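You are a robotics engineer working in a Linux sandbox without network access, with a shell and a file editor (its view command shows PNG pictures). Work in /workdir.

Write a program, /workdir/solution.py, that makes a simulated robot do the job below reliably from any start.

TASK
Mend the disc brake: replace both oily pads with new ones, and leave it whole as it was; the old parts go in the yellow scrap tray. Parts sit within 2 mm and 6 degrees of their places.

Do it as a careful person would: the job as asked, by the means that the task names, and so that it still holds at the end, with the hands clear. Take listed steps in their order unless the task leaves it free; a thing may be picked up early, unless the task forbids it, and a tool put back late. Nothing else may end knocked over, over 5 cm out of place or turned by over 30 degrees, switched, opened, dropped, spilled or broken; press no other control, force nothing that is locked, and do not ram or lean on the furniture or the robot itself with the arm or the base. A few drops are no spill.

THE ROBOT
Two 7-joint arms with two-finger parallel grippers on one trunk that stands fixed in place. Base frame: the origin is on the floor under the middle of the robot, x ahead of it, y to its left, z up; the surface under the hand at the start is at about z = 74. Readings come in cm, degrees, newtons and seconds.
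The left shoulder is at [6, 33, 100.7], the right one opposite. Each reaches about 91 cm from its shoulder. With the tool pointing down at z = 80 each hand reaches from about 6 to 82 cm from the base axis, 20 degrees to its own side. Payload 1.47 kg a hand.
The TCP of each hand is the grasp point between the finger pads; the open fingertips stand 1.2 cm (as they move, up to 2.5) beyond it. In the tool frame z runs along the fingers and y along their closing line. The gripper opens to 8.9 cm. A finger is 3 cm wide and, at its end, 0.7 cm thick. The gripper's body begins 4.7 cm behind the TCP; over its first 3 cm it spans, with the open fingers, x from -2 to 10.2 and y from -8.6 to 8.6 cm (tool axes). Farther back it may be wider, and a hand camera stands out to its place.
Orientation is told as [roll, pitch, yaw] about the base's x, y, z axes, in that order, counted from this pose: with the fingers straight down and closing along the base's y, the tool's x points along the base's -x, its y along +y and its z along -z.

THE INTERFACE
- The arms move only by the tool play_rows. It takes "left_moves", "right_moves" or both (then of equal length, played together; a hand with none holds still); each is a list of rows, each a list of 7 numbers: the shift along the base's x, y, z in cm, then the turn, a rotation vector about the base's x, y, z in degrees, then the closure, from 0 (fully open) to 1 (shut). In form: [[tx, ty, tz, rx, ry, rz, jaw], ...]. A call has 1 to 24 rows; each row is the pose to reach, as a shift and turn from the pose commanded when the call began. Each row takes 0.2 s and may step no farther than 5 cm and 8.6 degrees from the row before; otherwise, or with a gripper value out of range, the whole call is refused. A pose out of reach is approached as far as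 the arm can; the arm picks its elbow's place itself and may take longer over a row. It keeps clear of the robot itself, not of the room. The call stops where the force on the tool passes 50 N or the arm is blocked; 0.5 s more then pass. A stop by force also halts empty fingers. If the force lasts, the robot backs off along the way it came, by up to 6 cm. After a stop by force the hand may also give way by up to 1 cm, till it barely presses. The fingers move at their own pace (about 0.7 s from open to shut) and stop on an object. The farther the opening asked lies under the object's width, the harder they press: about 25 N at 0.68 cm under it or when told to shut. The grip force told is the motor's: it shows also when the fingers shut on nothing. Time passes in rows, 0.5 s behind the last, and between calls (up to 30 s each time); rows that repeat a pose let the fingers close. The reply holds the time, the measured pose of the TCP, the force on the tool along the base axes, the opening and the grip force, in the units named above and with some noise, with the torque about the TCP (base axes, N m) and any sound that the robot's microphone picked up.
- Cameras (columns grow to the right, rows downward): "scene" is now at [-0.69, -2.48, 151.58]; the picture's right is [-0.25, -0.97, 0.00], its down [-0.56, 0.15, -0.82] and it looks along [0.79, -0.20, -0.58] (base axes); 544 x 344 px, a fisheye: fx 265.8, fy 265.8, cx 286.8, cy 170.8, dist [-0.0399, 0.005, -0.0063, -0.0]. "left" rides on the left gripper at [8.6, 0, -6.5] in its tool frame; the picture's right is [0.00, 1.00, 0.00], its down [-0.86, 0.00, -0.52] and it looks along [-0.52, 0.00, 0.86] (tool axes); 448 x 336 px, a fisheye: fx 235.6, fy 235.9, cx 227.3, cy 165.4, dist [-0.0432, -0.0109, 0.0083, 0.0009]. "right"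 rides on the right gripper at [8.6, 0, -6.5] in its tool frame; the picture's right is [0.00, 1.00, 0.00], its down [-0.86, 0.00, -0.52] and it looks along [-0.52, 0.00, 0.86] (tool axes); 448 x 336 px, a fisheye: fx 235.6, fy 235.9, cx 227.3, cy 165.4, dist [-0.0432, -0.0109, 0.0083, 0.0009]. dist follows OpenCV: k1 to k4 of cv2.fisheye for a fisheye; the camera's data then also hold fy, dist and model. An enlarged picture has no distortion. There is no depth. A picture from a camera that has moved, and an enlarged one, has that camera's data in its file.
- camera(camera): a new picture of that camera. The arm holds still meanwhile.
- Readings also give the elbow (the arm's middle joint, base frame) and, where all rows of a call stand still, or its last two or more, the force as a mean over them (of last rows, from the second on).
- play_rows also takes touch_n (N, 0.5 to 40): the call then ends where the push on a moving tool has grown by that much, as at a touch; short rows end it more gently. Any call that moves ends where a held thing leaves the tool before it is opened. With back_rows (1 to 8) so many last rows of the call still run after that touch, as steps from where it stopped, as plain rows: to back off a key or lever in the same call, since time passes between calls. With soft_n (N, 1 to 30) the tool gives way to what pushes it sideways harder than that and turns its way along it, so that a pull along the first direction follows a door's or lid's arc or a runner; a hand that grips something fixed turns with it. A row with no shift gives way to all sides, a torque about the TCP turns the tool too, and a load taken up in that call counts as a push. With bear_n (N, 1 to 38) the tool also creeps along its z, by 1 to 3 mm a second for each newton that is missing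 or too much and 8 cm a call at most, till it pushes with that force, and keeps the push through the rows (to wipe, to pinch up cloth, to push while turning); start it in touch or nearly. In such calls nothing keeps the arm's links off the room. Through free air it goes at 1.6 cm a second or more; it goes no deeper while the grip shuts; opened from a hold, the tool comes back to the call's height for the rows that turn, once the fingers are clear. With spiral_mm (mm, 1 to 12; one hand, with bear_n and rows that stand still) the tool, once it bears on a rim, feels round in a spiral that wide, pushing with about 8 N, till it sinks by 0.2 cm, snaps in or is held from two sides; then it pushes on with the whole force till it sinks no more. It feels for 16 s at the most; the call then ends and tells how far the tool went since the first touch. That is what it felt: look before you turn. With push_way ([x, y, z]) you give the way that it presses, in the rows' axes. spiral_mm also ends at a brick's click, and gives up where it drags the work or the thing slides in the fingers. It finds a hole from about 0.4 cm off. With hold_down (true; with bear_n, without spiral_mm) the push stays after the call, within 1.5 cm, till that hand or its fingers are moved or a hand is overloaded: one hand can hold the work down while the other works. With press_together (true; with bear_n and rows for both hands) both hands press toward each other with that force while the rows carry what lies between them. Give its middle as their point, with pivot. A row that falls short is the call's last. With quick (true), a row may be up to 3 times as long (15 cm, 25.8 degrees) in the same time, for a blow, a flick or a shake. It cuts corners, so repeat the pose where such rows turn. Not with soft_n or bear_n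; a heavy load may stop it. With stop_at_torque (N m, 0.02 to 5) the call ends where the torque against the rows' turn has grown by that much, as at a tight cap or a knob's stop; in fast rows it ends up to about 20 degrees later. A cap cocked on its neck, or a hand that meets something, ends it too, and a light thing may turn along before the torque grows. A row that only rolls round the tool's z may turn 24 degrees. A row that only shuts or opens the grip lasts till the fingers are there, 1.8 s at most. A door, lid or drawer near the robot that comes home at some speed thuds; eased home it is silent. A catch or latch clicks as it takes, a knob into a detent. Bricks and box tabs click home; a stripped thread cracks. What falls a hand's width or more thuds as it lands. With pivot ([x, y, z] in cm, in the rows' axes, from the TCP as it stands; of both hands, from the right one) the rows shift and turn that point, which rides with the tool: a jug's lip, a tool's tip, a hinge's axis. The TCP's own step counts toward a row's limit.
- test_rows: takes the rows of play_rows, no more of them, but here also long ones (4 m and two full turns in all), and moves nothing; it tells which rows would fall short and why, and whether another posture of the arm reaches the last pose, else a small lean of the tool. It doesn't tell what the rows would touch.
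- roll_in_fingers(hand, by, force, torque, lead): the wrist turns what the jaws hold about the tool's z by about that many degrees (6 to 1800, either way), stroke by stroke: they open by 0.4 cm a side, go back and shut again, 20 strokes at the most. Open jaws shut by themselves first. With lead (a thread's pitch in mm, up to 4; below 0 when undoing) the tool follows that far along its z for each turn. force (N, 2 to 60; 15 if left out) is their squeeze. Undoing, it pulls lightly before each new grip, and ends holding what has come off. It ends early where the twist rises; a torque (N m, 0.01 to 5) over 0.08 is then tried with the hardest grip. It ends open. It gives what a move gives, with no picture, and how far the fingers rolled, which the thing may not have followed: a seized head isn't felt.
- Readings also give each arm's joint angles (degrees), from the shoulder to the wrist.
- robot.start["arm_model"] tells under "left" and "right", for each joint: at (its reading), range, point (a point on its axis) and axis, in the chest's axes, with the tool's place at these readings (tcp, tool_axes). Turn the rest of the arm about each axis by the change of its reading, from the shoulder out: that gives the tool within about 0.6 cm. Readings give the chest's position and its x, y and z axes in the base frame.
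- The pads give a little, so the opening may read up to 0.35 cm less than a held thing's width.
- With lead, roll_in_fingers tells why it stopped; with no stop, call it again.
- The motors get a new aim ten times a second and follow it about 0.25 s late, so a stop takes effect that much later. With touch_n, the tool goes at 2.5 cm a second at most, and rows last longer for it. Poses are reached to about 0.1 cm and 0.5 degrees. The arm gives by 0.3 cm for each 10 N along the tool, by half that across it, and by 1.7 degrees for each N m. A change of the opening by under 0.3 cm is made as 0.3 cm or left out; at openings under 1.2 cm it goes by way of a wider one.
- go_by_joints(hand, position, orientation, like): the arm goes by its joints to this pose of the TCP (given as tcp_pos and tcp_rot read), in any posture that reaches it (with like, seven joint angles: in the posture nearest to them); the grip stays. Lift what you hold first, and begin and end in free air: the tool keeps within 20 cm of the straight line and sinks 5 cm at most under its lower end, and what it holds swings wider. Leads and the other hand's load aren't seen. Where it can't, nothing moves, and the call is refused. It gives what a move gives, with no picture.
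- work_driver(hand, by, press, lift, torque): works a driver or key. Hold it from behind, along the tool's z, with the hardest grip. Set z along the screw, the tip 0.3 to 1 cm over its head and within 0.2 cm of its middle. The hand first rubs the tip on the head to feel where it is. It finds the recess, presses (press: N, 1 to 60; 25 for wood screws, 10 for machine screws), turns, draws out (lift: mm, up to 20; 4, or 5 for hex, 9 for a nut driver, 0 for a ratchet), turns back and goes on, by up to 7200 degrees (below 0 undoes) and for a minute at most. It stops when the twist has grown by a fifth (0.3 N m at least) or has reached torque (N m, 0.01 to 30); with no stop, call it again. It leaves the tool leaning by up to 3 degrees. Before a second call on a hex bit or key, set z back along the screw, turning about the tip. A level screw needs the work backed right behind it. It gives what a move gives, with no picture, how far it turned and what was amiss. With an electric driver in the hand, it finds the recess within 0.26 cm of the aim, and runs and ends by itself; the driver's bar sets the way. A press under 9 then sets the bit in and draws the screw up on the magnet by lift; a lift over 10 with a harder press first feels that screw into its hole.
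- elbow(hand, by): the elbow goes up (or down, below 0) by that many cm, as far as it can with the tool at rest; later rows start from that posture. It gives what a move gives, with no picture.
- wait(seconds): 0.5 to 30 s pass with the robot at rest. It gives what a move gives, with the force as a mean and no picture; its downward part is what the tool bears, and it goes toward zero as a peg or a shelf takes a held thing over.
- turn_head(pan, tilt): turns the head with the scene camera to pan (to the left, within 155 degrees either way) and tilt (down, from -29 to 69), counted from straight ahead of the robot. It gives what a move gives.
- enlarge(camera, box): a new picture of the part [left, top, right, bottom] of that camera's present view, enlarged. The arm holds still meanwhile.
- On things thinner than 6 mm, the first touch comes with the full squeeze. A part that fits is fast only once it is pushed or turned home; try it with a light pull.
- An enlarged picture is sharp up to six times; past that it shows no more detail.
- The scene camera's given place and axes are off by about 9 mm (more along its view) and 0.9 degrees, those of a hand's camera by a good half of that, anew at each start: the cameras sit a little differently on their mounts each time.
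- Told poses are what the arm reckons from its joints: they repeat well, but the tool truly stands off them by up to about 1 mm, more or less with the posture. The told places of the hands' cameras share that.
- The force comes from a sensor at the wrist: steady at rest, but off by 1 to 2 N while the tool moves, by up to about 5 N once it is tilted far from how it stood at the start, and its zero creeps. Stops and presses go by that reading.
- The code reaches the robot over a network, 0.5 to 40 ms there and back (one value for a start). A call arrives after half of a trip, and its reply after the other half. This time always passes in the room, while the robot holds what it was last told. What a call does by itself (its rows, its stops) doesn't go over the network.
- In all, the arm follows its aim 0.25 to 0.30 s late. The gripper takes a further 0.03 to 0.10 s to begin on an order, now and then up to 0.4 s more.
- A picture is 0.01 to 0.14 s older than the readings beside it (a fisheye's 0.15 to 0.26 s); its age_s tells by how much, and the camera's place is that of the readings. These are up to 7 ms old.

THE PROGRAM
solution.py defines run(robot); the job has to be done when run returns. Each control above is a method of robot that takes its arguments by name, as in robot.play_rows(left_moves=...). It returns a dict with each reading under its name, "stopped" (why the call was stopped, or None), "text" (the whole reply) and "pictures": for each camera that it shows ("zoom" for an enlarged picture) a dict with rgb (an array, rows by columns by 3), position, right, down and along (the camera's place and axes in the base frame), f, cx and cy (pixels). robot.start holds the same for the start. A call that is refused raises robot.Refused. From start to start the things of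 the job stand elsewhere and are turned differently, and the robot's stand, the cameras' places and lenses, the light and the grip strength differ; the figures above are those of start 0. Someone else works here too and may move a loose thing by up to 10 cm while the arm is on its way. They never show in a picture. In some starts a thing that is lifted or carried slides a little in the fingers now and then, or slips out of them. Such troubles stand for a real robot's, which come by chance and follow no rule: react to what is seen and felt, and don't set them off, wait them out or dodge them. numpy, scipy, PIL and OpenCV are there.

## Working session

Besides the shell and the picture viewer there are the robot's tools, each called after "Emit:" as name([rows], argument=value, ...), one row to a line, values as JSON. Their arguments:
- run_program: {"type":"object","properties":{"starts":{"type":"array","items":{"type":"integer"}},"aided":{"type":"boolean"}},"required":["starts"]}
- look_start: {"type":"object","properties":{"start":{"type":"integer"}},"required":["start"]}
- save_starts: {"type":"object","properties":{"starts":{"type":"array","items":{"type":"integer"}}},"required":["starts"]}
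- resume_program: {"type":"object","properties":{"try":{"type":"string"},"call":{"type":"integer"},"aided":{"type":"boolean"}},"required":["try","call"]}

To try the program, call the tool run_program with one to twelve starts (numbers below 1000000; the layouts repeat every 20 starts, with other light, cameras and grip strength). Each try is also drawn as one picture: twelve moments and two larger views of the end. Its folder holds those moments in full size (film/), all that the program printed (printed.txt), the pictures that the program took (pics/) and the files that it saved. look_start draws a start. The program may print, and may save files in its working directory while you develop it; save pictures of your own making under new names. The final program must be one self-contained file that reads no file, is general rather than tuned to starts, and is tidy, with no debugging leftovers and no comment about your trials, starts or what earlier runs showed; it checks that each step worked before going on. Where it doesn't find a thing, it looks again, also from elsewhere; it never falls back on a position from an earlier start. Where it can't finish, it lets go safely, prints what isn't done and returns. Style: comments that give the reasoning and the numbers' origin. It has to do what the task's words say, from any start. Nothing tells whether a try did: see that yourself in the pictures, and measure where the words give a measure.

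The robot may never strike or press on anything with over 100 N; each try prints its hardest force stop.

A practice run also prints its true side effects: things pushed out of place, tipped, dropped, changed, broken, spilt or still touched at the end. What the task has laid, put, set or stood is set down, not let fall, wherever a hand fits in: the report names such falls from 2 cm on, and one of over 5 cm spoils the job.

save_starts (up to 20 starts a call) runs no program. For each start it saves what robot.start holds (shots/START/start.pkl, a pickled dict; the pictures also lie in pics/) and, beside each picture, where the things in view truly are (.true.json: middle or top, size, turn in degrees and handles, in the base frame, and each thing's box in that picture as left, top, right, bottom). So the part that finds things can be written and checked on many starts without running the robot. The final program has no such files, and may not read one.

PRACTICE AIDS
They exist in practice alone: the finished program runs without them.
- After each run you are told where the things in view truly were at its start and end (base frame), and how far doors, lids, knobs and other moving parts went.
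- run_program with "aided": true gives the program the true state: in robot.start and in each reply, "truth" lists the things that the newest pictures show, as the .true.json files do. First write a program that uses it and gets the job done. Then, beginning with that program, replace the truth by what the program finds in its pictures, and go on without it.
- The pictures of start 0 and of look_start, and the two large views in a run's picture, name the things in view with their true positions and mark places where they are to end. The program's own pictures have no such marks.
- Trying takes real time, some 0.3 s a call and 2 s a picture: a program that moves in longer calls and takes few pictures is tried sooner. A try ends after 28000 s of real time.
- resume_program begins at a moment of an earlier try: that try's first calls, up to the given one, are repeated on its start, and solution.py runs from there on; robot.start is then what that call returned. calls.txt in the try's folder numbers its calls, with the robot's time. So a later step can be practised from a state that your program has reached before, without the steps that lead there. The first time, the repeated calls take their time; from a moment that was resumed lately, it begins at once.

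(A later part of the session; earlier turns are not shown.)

```bash
cd /workdir && cat src/p_job.py
```

```text
TABLE = 74.0            # given by the task; the stand's true height is measured from there on
# Everything below is told in the stand's frame: origin in the middle of the plate's top,
# Z up, Y the way the pin is pushed in. Sides -1 and +1 name the two pads by their Y.
SEAT_Y, SEAT_Z = 0.455, 6.395                # a seated pad's hole
LUG_FACE = 1.6                               # the outer faces of the two lugs that carry the pin
CLEAR = 15.5                                 # a TCP this high carries a pad 2 cm over the seated ones
PAD_OPENING = 5.2                            # 0.5 cm of air on either side of a pad's head
# Camera places for the left hand, with its yaw and pitch: from above and all round, near and far.
CALIBRATION_VIEWS = (((0, -5.5, 31), 90, 5), ((-9, -3, 23), 15, 0), ((9, -3, 23), 165, 0),
                     ((5.5, -3, 23), 90, 22), ((-5.5, -3, 23), 90, 22), ((0, -16, 20), 90, -15))


def seat(side, x=0.0, y=SEAT_Y, lift=0.0):
    """A pad in its seat, with the fins outward and the lining towards the disc."""
    return upright(x, side * y, SEAT_Z + lift, 90 - side * 90)


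def pad_grasp(camera_side, offset):
    """The tool in the pad's frame: from above, across the head, shifted by offset along the pad's Y."""
    return Pose([0, offset, PAD_TOP + 0.1], pointing(-90 * camera_side))


class Job:
    def __init__(self, robot):
        self.robot = robot
        self.pad_arm, self.pin_arm = self.arms = Arm(robot, "left"), Arm(robot, "right")
        self.far = 1                 # which way the stand's X leads away from the robot
        self.tray = None
        self.occupied = {-1, 1}      # the seats that hold a pad
        self.scrapped = 0

    # ------------------------------------------------------------------ finding the way about

    def park(self, arm, ahead=40.0, middle=0.0, height=104.0):
        arm.travel(Pose([ahead, middle + 38 * arm.side, height], pointing(45 * arm.side)))

    def scan_table(self):
        """Rough places of the stand and the tray, from the head's camera."""
        for pan, tilt in ((0, 55), (25, 50), (-25, 50), (0, 40)):
            self.robot.turn_head(pan=pan, tilt=tilt)
            rows, columns, _ = self.robot.start["pictures"]["scene"]["rgb"].shape
            box = [(columns - rows) // 2 + 2, 2, (columns + rows) // 2 - 2, rows - 2]
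            view = View(self.robot.enlarge(camera="scene", box=box)["pictures"]["zoom"])
            place, clearness = likeliest_stand(view, TABLE + 2)
            if clearness > 0.45:
                stand = PLATE.search(view, Pose(place), 2.4, 45)[1]
                return stand, TRAY.search(view, Pose(likeliest_tray(view, stand) + Z), 2.4, 90)[1]
        raise Trouble("the brake is nowhere to be seen")

    def calibrate(self, arm, rough):
        """Learns where that hand's camera truly sits, and with it where the stand is."""
        views = []
        for eye, yaw, pitch in CALIBRATION_VIEWS:
            try:
                arm.travel(arm.with_eye_at(rough.at + np.multiply(eye, [1, arm.side, 1]), pointing(yaw * arm.side, pitch)))
            except Trouble:
                note('view skipped', eye)  #dev
                continue             # at the rim of the arm's reach; the other views will do
            if not views:            # the head's camera may be off by 5 cm
                rough = PLATE.search(arm.look(rough.at, 22), rough, 11, 12)[1]
            views.append(arm.look(rough.at, 11))
        arm.stand, arm.mount, agreement = calibrate(views, rough)
        note('calibrated', arm.name, arm.stand.at, arm.mount, agreement)  #dev
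        check_stand(arm)  #dev
        if len(views) < 4 or agreement < 0.4:
            raise Trouble("the stand could not be measured")

    def survey(self):
        for arm in self.arms:
            self.park(arm)
        rough, tray = self.scan_table()
        tray = rough.inverse() * tray
        for arm in self.arms[::-1]:
            self.park(self.arms[arm.side > 0], rough.at[0] - 10, rough.at[1])
            self.calibrate(arm, rough)
            rough = arm.stand
        self.tray = rough * tray
        # The plate is square: the pin's gold head tells which way the brake faces.
        arm = self.arms[0]
        arm.travel(arm.with_eye_at(rough.at + [0, -2, 24], pointing(90)))
        view = arm.look(rough([0, 0, PIN_HEIGHT]), 6)
        gold = [find_head(view, rough * upright(0, 0, 0, yaw)) for yaw in (0, 90, 180, 270)]
        quarter = np.argmax([clearness * (abs(y - PIN_HOME) < 0.6) for y, clearness in gold])
        note('gold', np.round(gold, 2).tolist())  #dev
        if gold[quarter][1] < 0.5:
            raise Trouble("the pad pin is not where it belongs")
        for arm in self.arms:
            arm.stand = arm.stand * upright(0, 0, 0, 90 * quarter)
        if arm.stand.axes[1, 1] < 0:
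            self.pin_arm, self.pad_arm = self.arms
            self.far = -1

    def sight(self, arm, slab, near):
        """Measures the stand or the tray from where the hand is; if it has been moved, seeks it from higher up."""
        found = slab.fit(arm.look(near.at, 10.5), near)
        if found:
            return found
        home = arm.pose
        for aside in (0, -8, 8):
            arm.rise(near.at[2] + 25)
            arm.move(Pose(np.r_[(near.at + aside * X - home.axes @ arm.eye.at)[:2], near.at[2] + 25], home.axes))
            found = slab.fit(arm.look(near.at, 25), near, reach=12, twist=42)
            if found:
                arm.move(arm.pose.shifted((found.at - near.at)))
                return slab.fit(arm.look(found.at, 10.5), found) or found
        raise Trouble(f"the {slab.name} is nowhere to be seen")

    def over(self, arm, point, axes):
        """Brings the camera over the point, near enough to plumb that a slab's four edges all show clean."""
        arm.rise(arm.stand.at[2] + CLEAR)
        goal = Pose(np.r_[(point + 4 * axes[:, 0] - axes @ arm.eye.at)[:2], arm.stand.at[2] + CLEAR], axes)
        arm.move(goal) if arm.load and np.linalg.norm(rotvec(axes @ arm.pose.axes.T)) < 50 else arm.travel(goal)

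    def sight_stand(self, arm, axes=None):
        if axes is not None:
            self.over(arm, arm.stand.at, axes)
        arm.stand = self.sight(arm, PLATE, arm.stand)
        check_stand(arm)  #dev

    # ------------------------------------------------------------------ the pin

    def pin_axes(self, roll):
        """Leaning back by 25 degrees keeps the fingers off the pads; roll turns the jaws about the pin."""
        return turn(Y, roll * self.far) @ pointing(-90, 25)

    def sight_head(self, arm):
        """How far the pin's head stands out from home."""
        self.sight_stand(arm)
        y, clearness = find_head(arm.look(arm.stand([0, -3, PIN_HEIGHT]), 4), arm.stand)
        note('head out %.2f %.2f' % (PIN_HOME - y, clearness))  #dev
        if clearness < 0.5:
            raise Trouble("the pin's head is not on the axis of its holes")
        return PIN_HOME - y

    def hold_stand(self):
        """The stand is loose and slides at 5 N, far less than the pin takes: shut fingers press its plate down.

        They take the corner on the robot's side and lean towards the robot, out of the other hand's way."""
        arm = self.pad_arm
        axes = turn(Y, -30 * self.far) @ pointing(90 - 45 * self.far)
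        corner = np.array([1.35, 0, 2.4])                # of the fingertips, the lowest one at this lean
        arm.jaws(0)
        arm.travel(arm.stand * placed(axes, corner, [-5 * self.far, 4.5, 12]))
        arm.move(arm.stand * placed(axes, corner, [-4.6 * self.far, 3.5, 0.5]), step=2.5)
        zero = arm.force
        arm.play(arm.pose, bear_n=30, hold_down=True, push_way=unit(arm.stand.axes @ HOLD_WAY).tolist())
        note('hold', arm.force - zero, arm.stand.local(arm.pose(corner)))  #dev
        if (arm.force - zero)[2] < 12:
            raise Trouble("the stand could not be held down")

    def draw_pin(self):
        arm = self.pin_arm
        self.sight_stand(self.pad_arm)
        arm.stand = arm.stand if np.linalg.norm(arm.stand.at - self.pad_arm.stand.at) < 0.8 else self.pad_arm.stand
        self.hold_stand()
        arm.jaws(2.4)
        # Near the caliper there is room only for level jaws, which meet the corners of the hexagon.
        # So they just start the pin; 1 cm out they can roll by 30 degrees and take it by its flats.
        level, rolled = self.pin_axes(0), self.pin_axes(30)
        shallow, deep = np.array([0.95, 0, 1.95]), np.array([0.7, 0, 1.65])      # the head between the fingers
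        arm.travel(arm.stand * placed(level, shallow, [0, -3.5, 15]))
        arm.move(arm.stand * placed(level, shallow, [0, -3.5, 10]))
        for _ in range(4):
            out = self.sight_head(arm)
            if out > 0.9:
                break
            grasp = arm.stand * placed(level, shallow, [0, PIN_HOME - out - 0.05, PIN_HEIGHT])
            arm.move(grasp.nudged([0, 0, -1.5, 0, 0, 0]), within=0.1)
            arm.move(grasp, step=0.8, within=0.1)
            if arm.grip(0.8, 1.3):
                arm.play(arm.pose.shifted((out - 1.5) * arm.stand.axes[:, 1]), step=0.4)     # 0.4 of it is the arm's give
                note('pulled', arm.force, arm.width)  #dev
            arm.jaws(2.4)
            arm.move(arm.pose.nudged([0, 0, -1.5, 0, 0, 0]))
        else:
            raise Trouble("the pin would not come out")
        head = [0, PIN_HOME - out, PIN_HEIGHT]
        grasp = arm.stand * placed(rolled, deep, head)
        arm.move(grasp.nudged([0, 0, -1.5, 0, 0, 0]), within=0.1)
        arm.move(grasp, step=0.8, within=0.06)
        if not arm.grip(0.8, 1.3):
            raise Trouble("the pin could not be gripped")
        self.pin = arm.pose.inverse() * arm.stand * Pose(head)
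        arm.play(arm.pose.shifted((out - 4.7) * arm.stand.axes[:, 1]), step=0.6)
        note('drawn', arm.force, arm.width)  #dev
        arm.move(arm.pose.shifted(arm.stand.axes @ [0, -2, 2]))
        self.pad_arm.move(self.pad_arm.pose.shifted(2 * Z))
        self.pad_arm.move(self.pad_arm.pose.shifted(arm.stand.axes @ [-self.far, 3, 12]))
        arm.move(arm.stand * placed(level, deep, [-8 * self.far, -32, 7]))

    def aim_pin(self, off):
        """Lines the held pin up with its holes, the tip 0.5 cm before the lug, by both hands' cameras.

        Each camera measures the pin against the plate in its own view, so its errors of place drop out."""
        arm, helper = self.pin_arm, self.pad_arm
        aim = Pose([off[0], -LUG_FACE - 0.5 - PIN_TIP, PIN_HEIGHT + off[1]])
        for _ in range(5):
            views = []
            for each in (arm, helper):
                self.sight_stand(each)
                views.append(each.look(each.stand(aim([0, 2.5, 0])), 3))
                views[-1].camera = each.stand.inverse() * views[-1].camera
            tool = arm.stand.inverse() * arm.pose
            pin, agreement = find_pin(views, tool * self.pin, tool.axes[:, 1])
            miss, slant = pin([0, PIN_TIP, 0]) - aim([0, PIN_TIP, 0]), np.degrees(np.cross(pin.axes[:, 1], Y))
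            note('pin miss', miss, 'slant', slant, agreement); check_pin(arm, pin)  #dev
            if agreement < 0.5:
                continue
            self.pin = tool.inverse() * Pose(pin.at, turn(-slant))
            if np.linalg.norm(miss[::2]) < 0.07 and np.linalg.norm(slant) < 1.5:
                return pin([0, PIN_TIP, 0])[1]
            arm.move(arm.stand * aim * self.pin.inverse(), within=0.04)
        raise Trouble("the pin could not be lined up with its holes")

    def start_pin(self):
        """Slides the pin through the near lug and both pads, up to where it begins to bind."""
        arm, helper = self.pin_arm, self.pad_arm
        self.sight_stand(helper)
        arm.stand = arm.stand if np.linalg.norm(arm.stand.at - helper.stand.at) < 0.8 else helper.stand
        helper.jaws(0)
        helper.travel(helper.stand * helper.with_eye_at([-11.7 * self.far, -5.5, 25], pointing(90 - 30 * self.far)))
        arm.move(arm.stand * Pose([0, -12, PIN_HEIGHT + 3]) * self.pin.inverse())
        arm.move(arm.stand * Pose([0, -LUG_FACE - 0.9 - PIN_TIP, PIN_HEIGHT]) * self.pin.inverse(), within=0.05)
        for off in ((0, 0), (0, 0), (0, 0.1), (0, -0.1), (0.1, 0), (-0.1, 0)):
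            tip = self.aim_pin(off)
            before = arm.pose
            reached = 0.9 - arm.creep(arm.stand.axes[:, 1], 0.9 - tip, limit=3, step=0.25)
            note('tip reached %.2f' % reached, arm.force)  #dev
            if reached > 0.3:        # past the second pad's face; it binds from about 0.5 on
                break
            arm.move(before, step=0.5)
        else:
            raise Trouble("the pin would not go through its holes")
        arm.jaws(2.2)
        arm.move(arm.pose.nudged([0, 0, -3, 0, 0, 0]))
        helper.move(helper.pose.shifted(helper.stand.axes @ [-2, 25, 5]))

    def press_pin(self):
        """Squeezes the pin home between the fingers, one on its head and one on the caliper's far wall.

        So the force stays within the hand, and the loose stand is not pushed about."""
        arm = self.pin_arm
        axes = pointing(90 - 90 * self.far)
        arm.rise(arm.stand.at[2] + CLEAR)
        arm.jaws(8.2)
        arm.travel(arm.stand * Pose([0, -0.8, CLEAR], axes))
        for attempt in range(4):
            out = self.sight_head(arm)
            if out < 0.15 and attempt:
                return
            if out > 2.2:
                break
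            span_now = 4.95 + out                        # from the head's end to the far wall at Y = 2.2
            arm.move(arm.stand * Pose([0, 2.2 - span_now / 2, 10.5], axes), within=0.1)
            arm.move(arm.stand * Pose([0, 2.2 - span_now / 2, 6.55], axes), step=1.5, within=0.1)
            arm.jaws(span_now + 0.3)
            arm.closure = 1.0
            arm.play(arm.pose.shifted(0.35 * out * arm.stand.axes[:, 1]), step=0.25)
            arm.play(arm.pose)
            note('squeezed', arm.width, arm.force)  #dev
            arm.jaws(min(arm.width + 1.8, FULL_OPENING))
            arm.rise(arm.stand.at[2] + CLEAR)
            arm.jaws(8.2)
        raise Trouble("the pin would not go home")

    # ------------------------------------------------------------------ the pads

    def sight_held_pad(self, guess):
        """The pad's pose in the tool's frame; it swings easily about the jaws' axis, and may slide."""
        arm = self.pad_arm
        view = arm.look(arm.pose(guess([0, 0, -0.6])), 3.6)
        head = guess([0, 0, 1.3])
        poses = [arm.pose * Pose(head, turn(Y, swing)) * Pose(-head) * guess for swing in span(15, 3)]
        shifts = grid(span(0.6, 0.1), span(0.2, 0.05), span(0.8, 0.1) + 0.3) @ arm.pose.axes.T
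        pad, agreement = fit_pad([view], search_pad([view], poses, shifts, 0.08)[0][1], [0.3, 0.3, 0.3, 5, 0.5, 0.5])
        held = arm.pose.inverse() * pad
        note('held', held([0, 0, PAD_FOOT]), rotvec(guess.axes.T @ held.axes), '%.2f' % agreement); check_pad(arm, pad)  #dev
        if agreement < 0.45:
            raise Trouble("the pad in the hand can't be made out")
        return held

    def sight_seat(self, side):
        """Whether a pad sits in that seat. Only its head stands clear of the caliper and the other pad."""
        arm = self.pad_arm
        pose = arm.stand * seat(side)
        view = arm.look(pose([0, 0, 1]), 3.5)
        rough = search_pad([view], [pose], grid(*[span(0.2, 0.04)] * 3), 0.05, above=1.5)[0][1]
        pad, agreement = fit_pad([view], rough, [0.1, 0.1, 0.1, 3, 2, 2], above=1.5)
        off = pose.inverse() * pad
        note('seat', side, off.at, rotvec(off.axes), '%.2f' % agreement)  #dev
        return agreement > 0.45 and np.linalg.norm(off([0, 0, PAD_TOP]) - PAD_TOP * Z) < 0.4

    def take_pad(self, pad, grasp):
        """Grips the pad across its head and lifts it straight up; gives its pose in the tool's frame."""
        arm = self.pad_arm
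        goal = pad * grasp
        arm.move(goal.nudged([0, 0, -3.5, 0, 0, 0]), within=0.15)
        arm.move(goal, step=1.5, within=0.1)
        if not arm.grip(PAD_WIDTH - 0.35, PAD_WIDTH + 0.2):
            arm.jaws(PAD_OPENING)
            arm.move(goal.nudged([0, 0, -3.5, 0, 0, 0]))
            return None
        arm.move(arm.pose.shifted(3.2 * Z), step=1.0)
        return grasp.inverse()

    def sight_tray(self):
        """Measures the tray; gives the area that dark parts cover in either half of it, in square cm."""
        arm = self.pad_arm
        self.over(arm, self.tray.at, arm.stand.axes @ pointing(90))
        self.tray = self.sight(arm, TRAY, Pose(np.r_[self.tray.at[:2], arm.stand.at[2] + 0.95], self.tray.axes))
        if self.tray.axes[:, 1] @ arm.stand.axes[:, 1] < 0:
            self.tray = self.tray * upright(0, 0, 0, 180)
        floor = grid(span(3.6, 0.1), span(4.9, 0.1), [-1.4])
        blue = arm.look(self.tray.at, 7.5).read("blue", self.tray(floor))
        dark = blue > 0.55 * np.nanpercentile(blue, 20)
        note('tray', self.tray.at, [0.01 * dark[floor[:, 1] * half > 0].sum() for half in (-1, 1)])  #dev
        return [0.01 * dark[floor[:, 1] * half > 0].sum() for half in (-1, 1)]

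    def lay_in_tray(self, held):
        """Sets the pad's foot on the tray's floor at 45 degrees and lets it tip over; it can't be laid flatter."""
        arm = self.pad_arm
        covered = self.sight_tray()
        foot = np.array([0, -4.5 if covered[0] < covered[1] + 3 else 0.1, -1.6])
        upright_tool, leaning = pointing(90), pointing(90, 45)
        arm.move(self.tray * placed(upright_tool, held([0, 0, PAD_FOOT]), foot + [0, 1.5, 3]))
        arm.move(self.tray * placed(leaning, held([0, 0, PAD_FOOT]), foot + [0, 0, 2]))
        held = self.sight_held_pad(held)
        arm.move(self.tray * placed(leaning, held([0, 0, PAD_FOOT]), foot + [0, 0, 0.5]), within=0.15)
        arm.creep(-Z, 0.6, limit=2, step=0.3)
        arm.jaws(PAD_WIDTH + 0.6)
        arm.move(arm.pose.shifted(9 * Z))
        arm.jaws(PAD_OPENING)
        return sum(self.sight_tray()) > sum(covered) + 4

    def scrap_old_pad(self, side):
        arm = self.pad_arm
        arm.jaws(PAD_OPENING)
        for _ in range(3):
            self.sight_stand(arm, arm.stand.axes @ pointing(90))
            if not self.sight_seat(side):
                raise Trouble("an old pad is not in its seat")
            # The two heads are equally wide, so beside the other pad the fingers take this one with their edge.
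            held = self.take_pad(arm.stand * seat(side), pad_grasp(-side, 1.0 if -side in self.occupied else 0.0))
            if held:
                break
        else:
            raise Trouble("an old pad could not be gripped")
        self.occupied.remove(side)
        if not self.lay_in_tray(held):
            raise Trouble("an old pad did not come to lie in the tray")

    def find_new_pad(self):
        """The standing pad that is nearest to the brake, so that the hand's camera later has room over the brake."""
        arm = self.pad_arm
        axes = arm.stand.axes @ pointing(90)
        for x, y in ((0, 14), (0, -14), (-10 * self.far, 0), (-8 * self.far, 24)):
            centre = arm.stand * Pose([x, y, 0])
            arm.rise(arm.stand.at[2] + CLEAR)
            arm.travel(arm.with_eye_at(centre([0, -6, 27]), axes))
            view = arm.look(centre.at, 17)
            wood = np.nanmedian(view.read("warm", arm.stand(ring(8.6)), 2))
            spots = [spot for spot in find_spots(view, centre, 14) if (abs(view.read("warm", spot + ring(3.2) - Z, 2) - wood) < 0.25).mean() > 0.7]
            note('spots', [arm.stand.local(spot).round(1).tolist() for spot in spots])  #dev
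            for spot in sorted(spots, key=lambda spot: np.linalg.norm(spot - arm.stand.at)):
                arm.move(Pose(spot + 13 * Z, axes))
                pad, agreement = find_standing_pad(arm.look(spot + 1.5 * Z, 4.8), spot, arm.stand)
                note('new pad', arm.stand.local(pad.at), '%.2f' % agreement); check_pad(arm, pad)  #dev
                if agreement > 0.55:
                    return pad
        raise Trouble("no new pad is to be seen")

    def insert_pad(self, side, held):
        arm = self.pad_arm

        def tool(**place):
            return arm.stand * seat(side, **place) * held.inverse()

        self.sight_stand(arm, tool().axes)
        held = self.sight_held_pad(held)
        # The foot comes down between the lugs near the middle, where it has 0.3 cm to spare on
        # either side, and then moves out against its lug, which guides it past the disc.
        arm.move(tool(y=0.25, lift=5.8))
        held = self.sight_held_pad(held)
        arm.move(tool(y=0.25, lift=3.8), within=0.06)
        arm.move(tool(y=0.25, lift=2.5), step=0.7, within=0.1)
        x, y = 0.0, SEAT_Y + 0.04
        for attempt in range(8):
            lift = arm.stand.local(arm.pose(held.at))[2] - SEAT_Z
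            arm.move(tool(x=x, y=y, lift=lift), within=0.03)
            torque, force = arm.torque, arm.force
            left = arm.creep(-Z, lift + 0.3, limit=3)
            note('pad left %.2f' % (left - 0.3), arm.force - force, arm.torque - torque)  #dev
            if left < 0.6:
                break
            # The slot is only 0.16 cm wider than the pad. The torque tells which corner has caught.
            corner = -((arm.torque - torque) @ arm.stand.axes[:, 1]) / (arm.force - force)[2]
            if abs(corner) > 0.7:
                x -= 0.07 * np.sign(corner)
            else:
                y = SEAT_Y + (0.15, -0.08, 0.04)[attempt % 3]
            arm.move(arm.pose.shifted(0.3 * Z))
        else:
            raise Trouble("a new pad would not go into its slot")
        arm.jaws(PAD_OPENING)
        self.sight_stand(arm, arm.stand.axes @ pointing(90))
        return self.sight_seat(side)

    def fit_new_pad(self):
        arm = self.pad_arm
        for _ in range(3):
            pad = self.find_new_pad()
            fins = 1 if pad.axes[:, 1] @ arm.stand.axes[:, 1] > 0 else -1
            side = -fins if fins in self.occupied else fins
            held = self.take_pad(pad, pad_grasp(-fins, 1.0 if self.occupied else 0.0))
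            if held:
                break
        else:
            raise Trouble("a new pad could not be gripped")
        if not self.insert_pad(side, held):
            raise Trouble("a new pad is not in its seat")
        self.occupied.add(side)

    def retire(self):
        for arm in self.arms:
            arm.rise(TABLE + 20)


HOLD_WAY = np.array([-0.1, 0.25, -1])


def run(robot):
    job = Job(robot)
    steps = [("find the brake", job.survey),
             ("draw the pin", job.draw_pin),
             ("scrap the first old pad", lambda: job.scrap_old_pad(-1)),
             ("scrap the second old pad", lambda: job.scrap_old_pad(1)),
             ("fit the first new pad", job.fit_new_pad),
             ("fit the second new pad", job.fit_new_pad),
             ("put the pin back", job.start_pin),
             ("press the pin home", job.press_pin)]
    try:
        while steps:
            note('==', steps[0][0])  #dev
            steps[0][1]()
            steps.pop(0)
    except (Trouble, robot.Refused) as why:
        note(traceback.format_exc())  #dev
        print(f"Stopped because {why}. Not done: {'; '.join(name for name, _ in steps)}.")
    job.retire()
```

```bash
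cd /workdir && cat dev/build.py dev/wrap.py dev/lib.py dev/sh.py; ls dev runs
```

```text
import glob,sys,re
mode=sys.argv[1] if len(sys.argv)>1 else 'dev'
s='\n\n'.join(open(f).read() for f in sorted(glob.glob('/workdir/src/*.py')))
if mode=='final': s=''.join(l for l in s.splitlines(True) if not l.rstrip().endswith('#dev'))
else:
    s+=open('/workdir/dev/wrap.py').read()
    for f in sys.argv[2:]: s+=open(f).read()
compile(s,'solution.py','exec'); open('/workdir/solution.py','w').write(s); print(mode,len(s.splitlines()),'lines')


# ---------------------------------------------------------------- dev harness
import pickle, traceback, time as _time
np.set_printoptions(suppress=True, linewidth=200, precision=2)
_D = dict(n=0, t=0, truth=[], log=None)
def note(*a):
    if _D['log'] is None: _D['log'] = open('log.txt', 'w', buffering=1)
    print('%3d %5.1f' % (_D['n'], _D['t']), *a, file=_D['log'])
def _things(name): return [t for t in _D['truth'] if t['name'] in name]
def check_stand(arm):
    c = _things(('brake caliper',))
    if c:
        arm.err = (arm.stand.at - c[0]['centre'] + [0, 0, 2.85])
        note('   stand err', arm.name, arm.err, 'yaw %.1f (%.0f)' % (np.degrees(np.arctan2(arm.stand.axes[1, 0], arm.stand.axes[0, 0])), c[0]['yaw']), c[0]['centre'])
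def check_pad(arm, pad):
    c = _things(('oily pad', 'new silver pad')); m = pad([0, .07, -.445])
    if c:
        t = min(c, key=lambda t: np.linalg.norm(t['centre'] - m)); note('   pad err', m - t['centre'], 'rel', m - t['centre'] - arm.err, t['name'], t['tilt'], t['yaw'])
def check_pin(arm, pin):
    c = _things(('pad pin',))
    if c: note('   pin err', pin([0, 1.785, 0]) - (np.array(c[0]['centre']) - _things(('brake caliper',))[0]['centre'] + [0, 0, 2.85]), c[0]['tilt'], c[0]['yaw'])
class _Robot:
    def __init__(self, robot): self._r = robot; self.start = robot.start; self.Refused = robot.Refused; self.state = dict(robot.start); _D['states'] = open('states.pkl', 'wb'); pickle.dump(dict(robot.start), open('start.pkl', 'wb'))
    def __getattr__(self, name):
        def call(**kw):
            r = getattr(self._r, name)(**kw); _D['n'] += 1; _D['t'] = r.get('time_s', _D['t']); self.state.update(r)
            if 'truth' in r: _D['truth'] = r['truth']
            ex = [x for x in r['text'].split('\n') if x.startswith('heard') or 'out of reach' in x]
            if r['stopped'] or ex: note('   !', name, (r['stopped'] or '')[:150], ex)
            if name == 'enlarge':
                z = dict(r['pictures']['zoom']); z.update(hand=kw['camera'], truth=r.get('truth', []), state={k: v for k, v in self.state.items() if k.startswith(('left_', 'right_'))})
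                arm = [a for a in _D['job'].arms if a.name == kw['camera']]
                if arm: z.update(mount=arm[0].mount, stand=arm[0].stand and (arm[0].stand.at, arm[0].stand.axes))
                pickle.dump(z, open('p%03d.pkl' % _D['n'], 'wb'))
            j = _D['job']; pk = lambda d: {k: (('P', v.at, v.axes) if isinstance(v, Pose) else v) for k, v in d.items() if k not in ('robot', 'arms', 'pad_arm', 'pin_arm', 'reading', 'lens')}
            pickle.dump((_D['n'], pk(vars(j)), [pk(vars(a)) for a in j.arms]), _D['states']); _D['states'].flush()
            return r
        return call
_init = Job.__init__
def _init2(self, robot): _D['job'] = self; _init(self, robot)
Job.__init__ = _init2
_run = run
def run(robot):
    t = _time.process_time(); _run(_Robot(robot)); note('end; cpu %.0f' % (_time.process_time() - t))

def resume(robot, run, n):
    first = pickle.load(open(f'/workdir/runs/{run}/start.pkl', 'rb')); now = robot.start
    R = _Robot(robot); R.start = first; pickle.dump(first, open('start.pkl', 'wb')); job = Job(R); _D['n'] = n; _D['truth'] = now.get('truth', [])
    f = open(f'/workdir/runs/{run}/states.pkl', 'rb')
    while True:
        k, js, arms = pickle.load(f)
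        if k == n: break
    up = lambda d: {k: (Pose(v[1], v[2]) if isinstance(v, tuple) and v[0] == 'P' else v) for k, v in d.items()}
    vars(job).update(up(js))
    for a, d in zip(job.arms, arms): vars(a).update(up(d)); a.reading = {**first, **now}; a.err = getattr(a, 'err', np.zeros(3))
    return job
import glob,pickle,sys,time
NOTES=[]
def note(*a): NOTES.append(' '.join(map(str,a)))
for f in sorted(glob.glob('/workdir/src/[a-h]_*.py')): exec(compile(open(f).read(),f,'exec'))
np.set_printoptions(suppress=True,linewidth=170,precision=3)
def load(run,n): return pickle.load(open(f'/workdir/runs/{run}/{n}.pkl','rb'))
def truth(p,name): return [t for t in p['truth'] if t['name']==name]
RUNS=[r.split('/')[-1] for r in sorted(glob.glob('/workdir/runs/01[45]_*'))]
def yawof(p): return np.degrees(np.arctan2(p.axes[1,0],p.axes[0,0]))
def tile(ims,cols,name='/workdir/pics/m.png'):
    H=max(i.shape[0] for i in ims);W=max(i.shape[1] for i in ims)
    M=np.zeros((-(-len(ims)//cols)*H,cols*W,3),np.uint8)
    for k,i in enumerate(ims): M[k//cols*H:k//cols*H+i.shape[0],k%cols*W:k%cols*W+i.shape[1]]=i
    cv2.imwrite(name,M)
def draw(view,pts=None,hits=None,size=None,label='',gain=1.3):
    im=(255*(view.rgb[:,:,::-1]/255)**(1/gain)).astype(np.uint8).copy(); k=1 if size is None else size/im.shape[1]
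    im=cv2.resize(im,None,fx=k,fy=k,interpolation=cv2.INTER_AREA if k<1 else cv2.INTER_CUBIC)
    if pts is not None:
        for i,u in enumerate(view.pixels(pts)): cv2.circle(im,tuple(np.int32(((u+.5)*k-.5)*16)),12,(0,255,0) if hits is None or hits[i] else (255,0,255),-1,cv2.LINE_AA,4)
    cv2.putText(im,label,(2,11),0,.4,(255,255,255),1); return im
M=pickle.load(open('/workdir/dev/mounts.pkl','rb')); R0=np.diag([-1.,1,-1])
def tcp(p,h): s=p['state']; return Pose(s[h+'_tcp_pos'],Rotation.from_euler('xyz',s[h+'_tcp_rot'],degrees=True).as_matrix()@R0)
def V(r,n):
    p=load(r,n); return p,View(p,M[r,p['hand']][2] if p['hand']!='scene' else np.zeros(6))
def padpic(v,P,size=400,label='',above=-9): return draw(v,P(PAD_POINTS[pad_shows(v,P,above)]),None,size,label)
def PV(run,n):
    run=[r for r in sorted(glob.glob('/workdir/runs/'+run+'*'))][-1].split('/')[-1]
    p=load(run,'p%03d'%n); v=View(p,p.get('mount',np.zeros(6))); p['S']=Pose(*p['stand']) if p.get('stand') else None; return p,v
exec(open('/workdir/dev/lib.py').read())
size=int(sys.argv[3]) if len(sys.argv)>3 else 400
ns=[int(x) for x in sys.argv[2].split(',')]
tile([draw(PV(sys.argv[1],n)[1],size=size,label=str(n)) for n in ns],min(len(ns),1600//size))
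dev:
base.py
build.py
cal.py
d_plate_old.py
e1.py
e2.py
e3.py
e4.py
e5.py
e6.py
e7.py
e8.py
e9.py
e_pad_old.py
ik.py
ik2.py
lib.py
mont.py
mounts.pkl
pads.pkl
sh.py
show.py
t1.py
t2.py
t3.py
v1.py
v10.py
v11.py
v12.py
v13.py
v2.py
v3.py
v4.py
v5.py
v6.py
v7.py
v8.py
v9.py
w.py
wrap.py
x1.py

runs:
002_start1
003_start0
004_start0
005_start0
006_start0
007_start0
008_start0
009_start1
009_start11
009_start12
009_start13
009_start17
009_start2
009_start26
009_start3
009_start4
009_start47
009_start5
009_start9
010_start0
011_start11
011_start17
012_start11
012_start17
013_start11
013_start17
014_start11
014_start17
014_start31
014_start51
015_start20
015_start21
015_start23
015_start24
015_start28
015_start29
015_start32
015_start33
015_start34
015_start35
015_start37
015_start39
016_start11
016_start20
016_start21
016_start23
017_start0
018_start0
```

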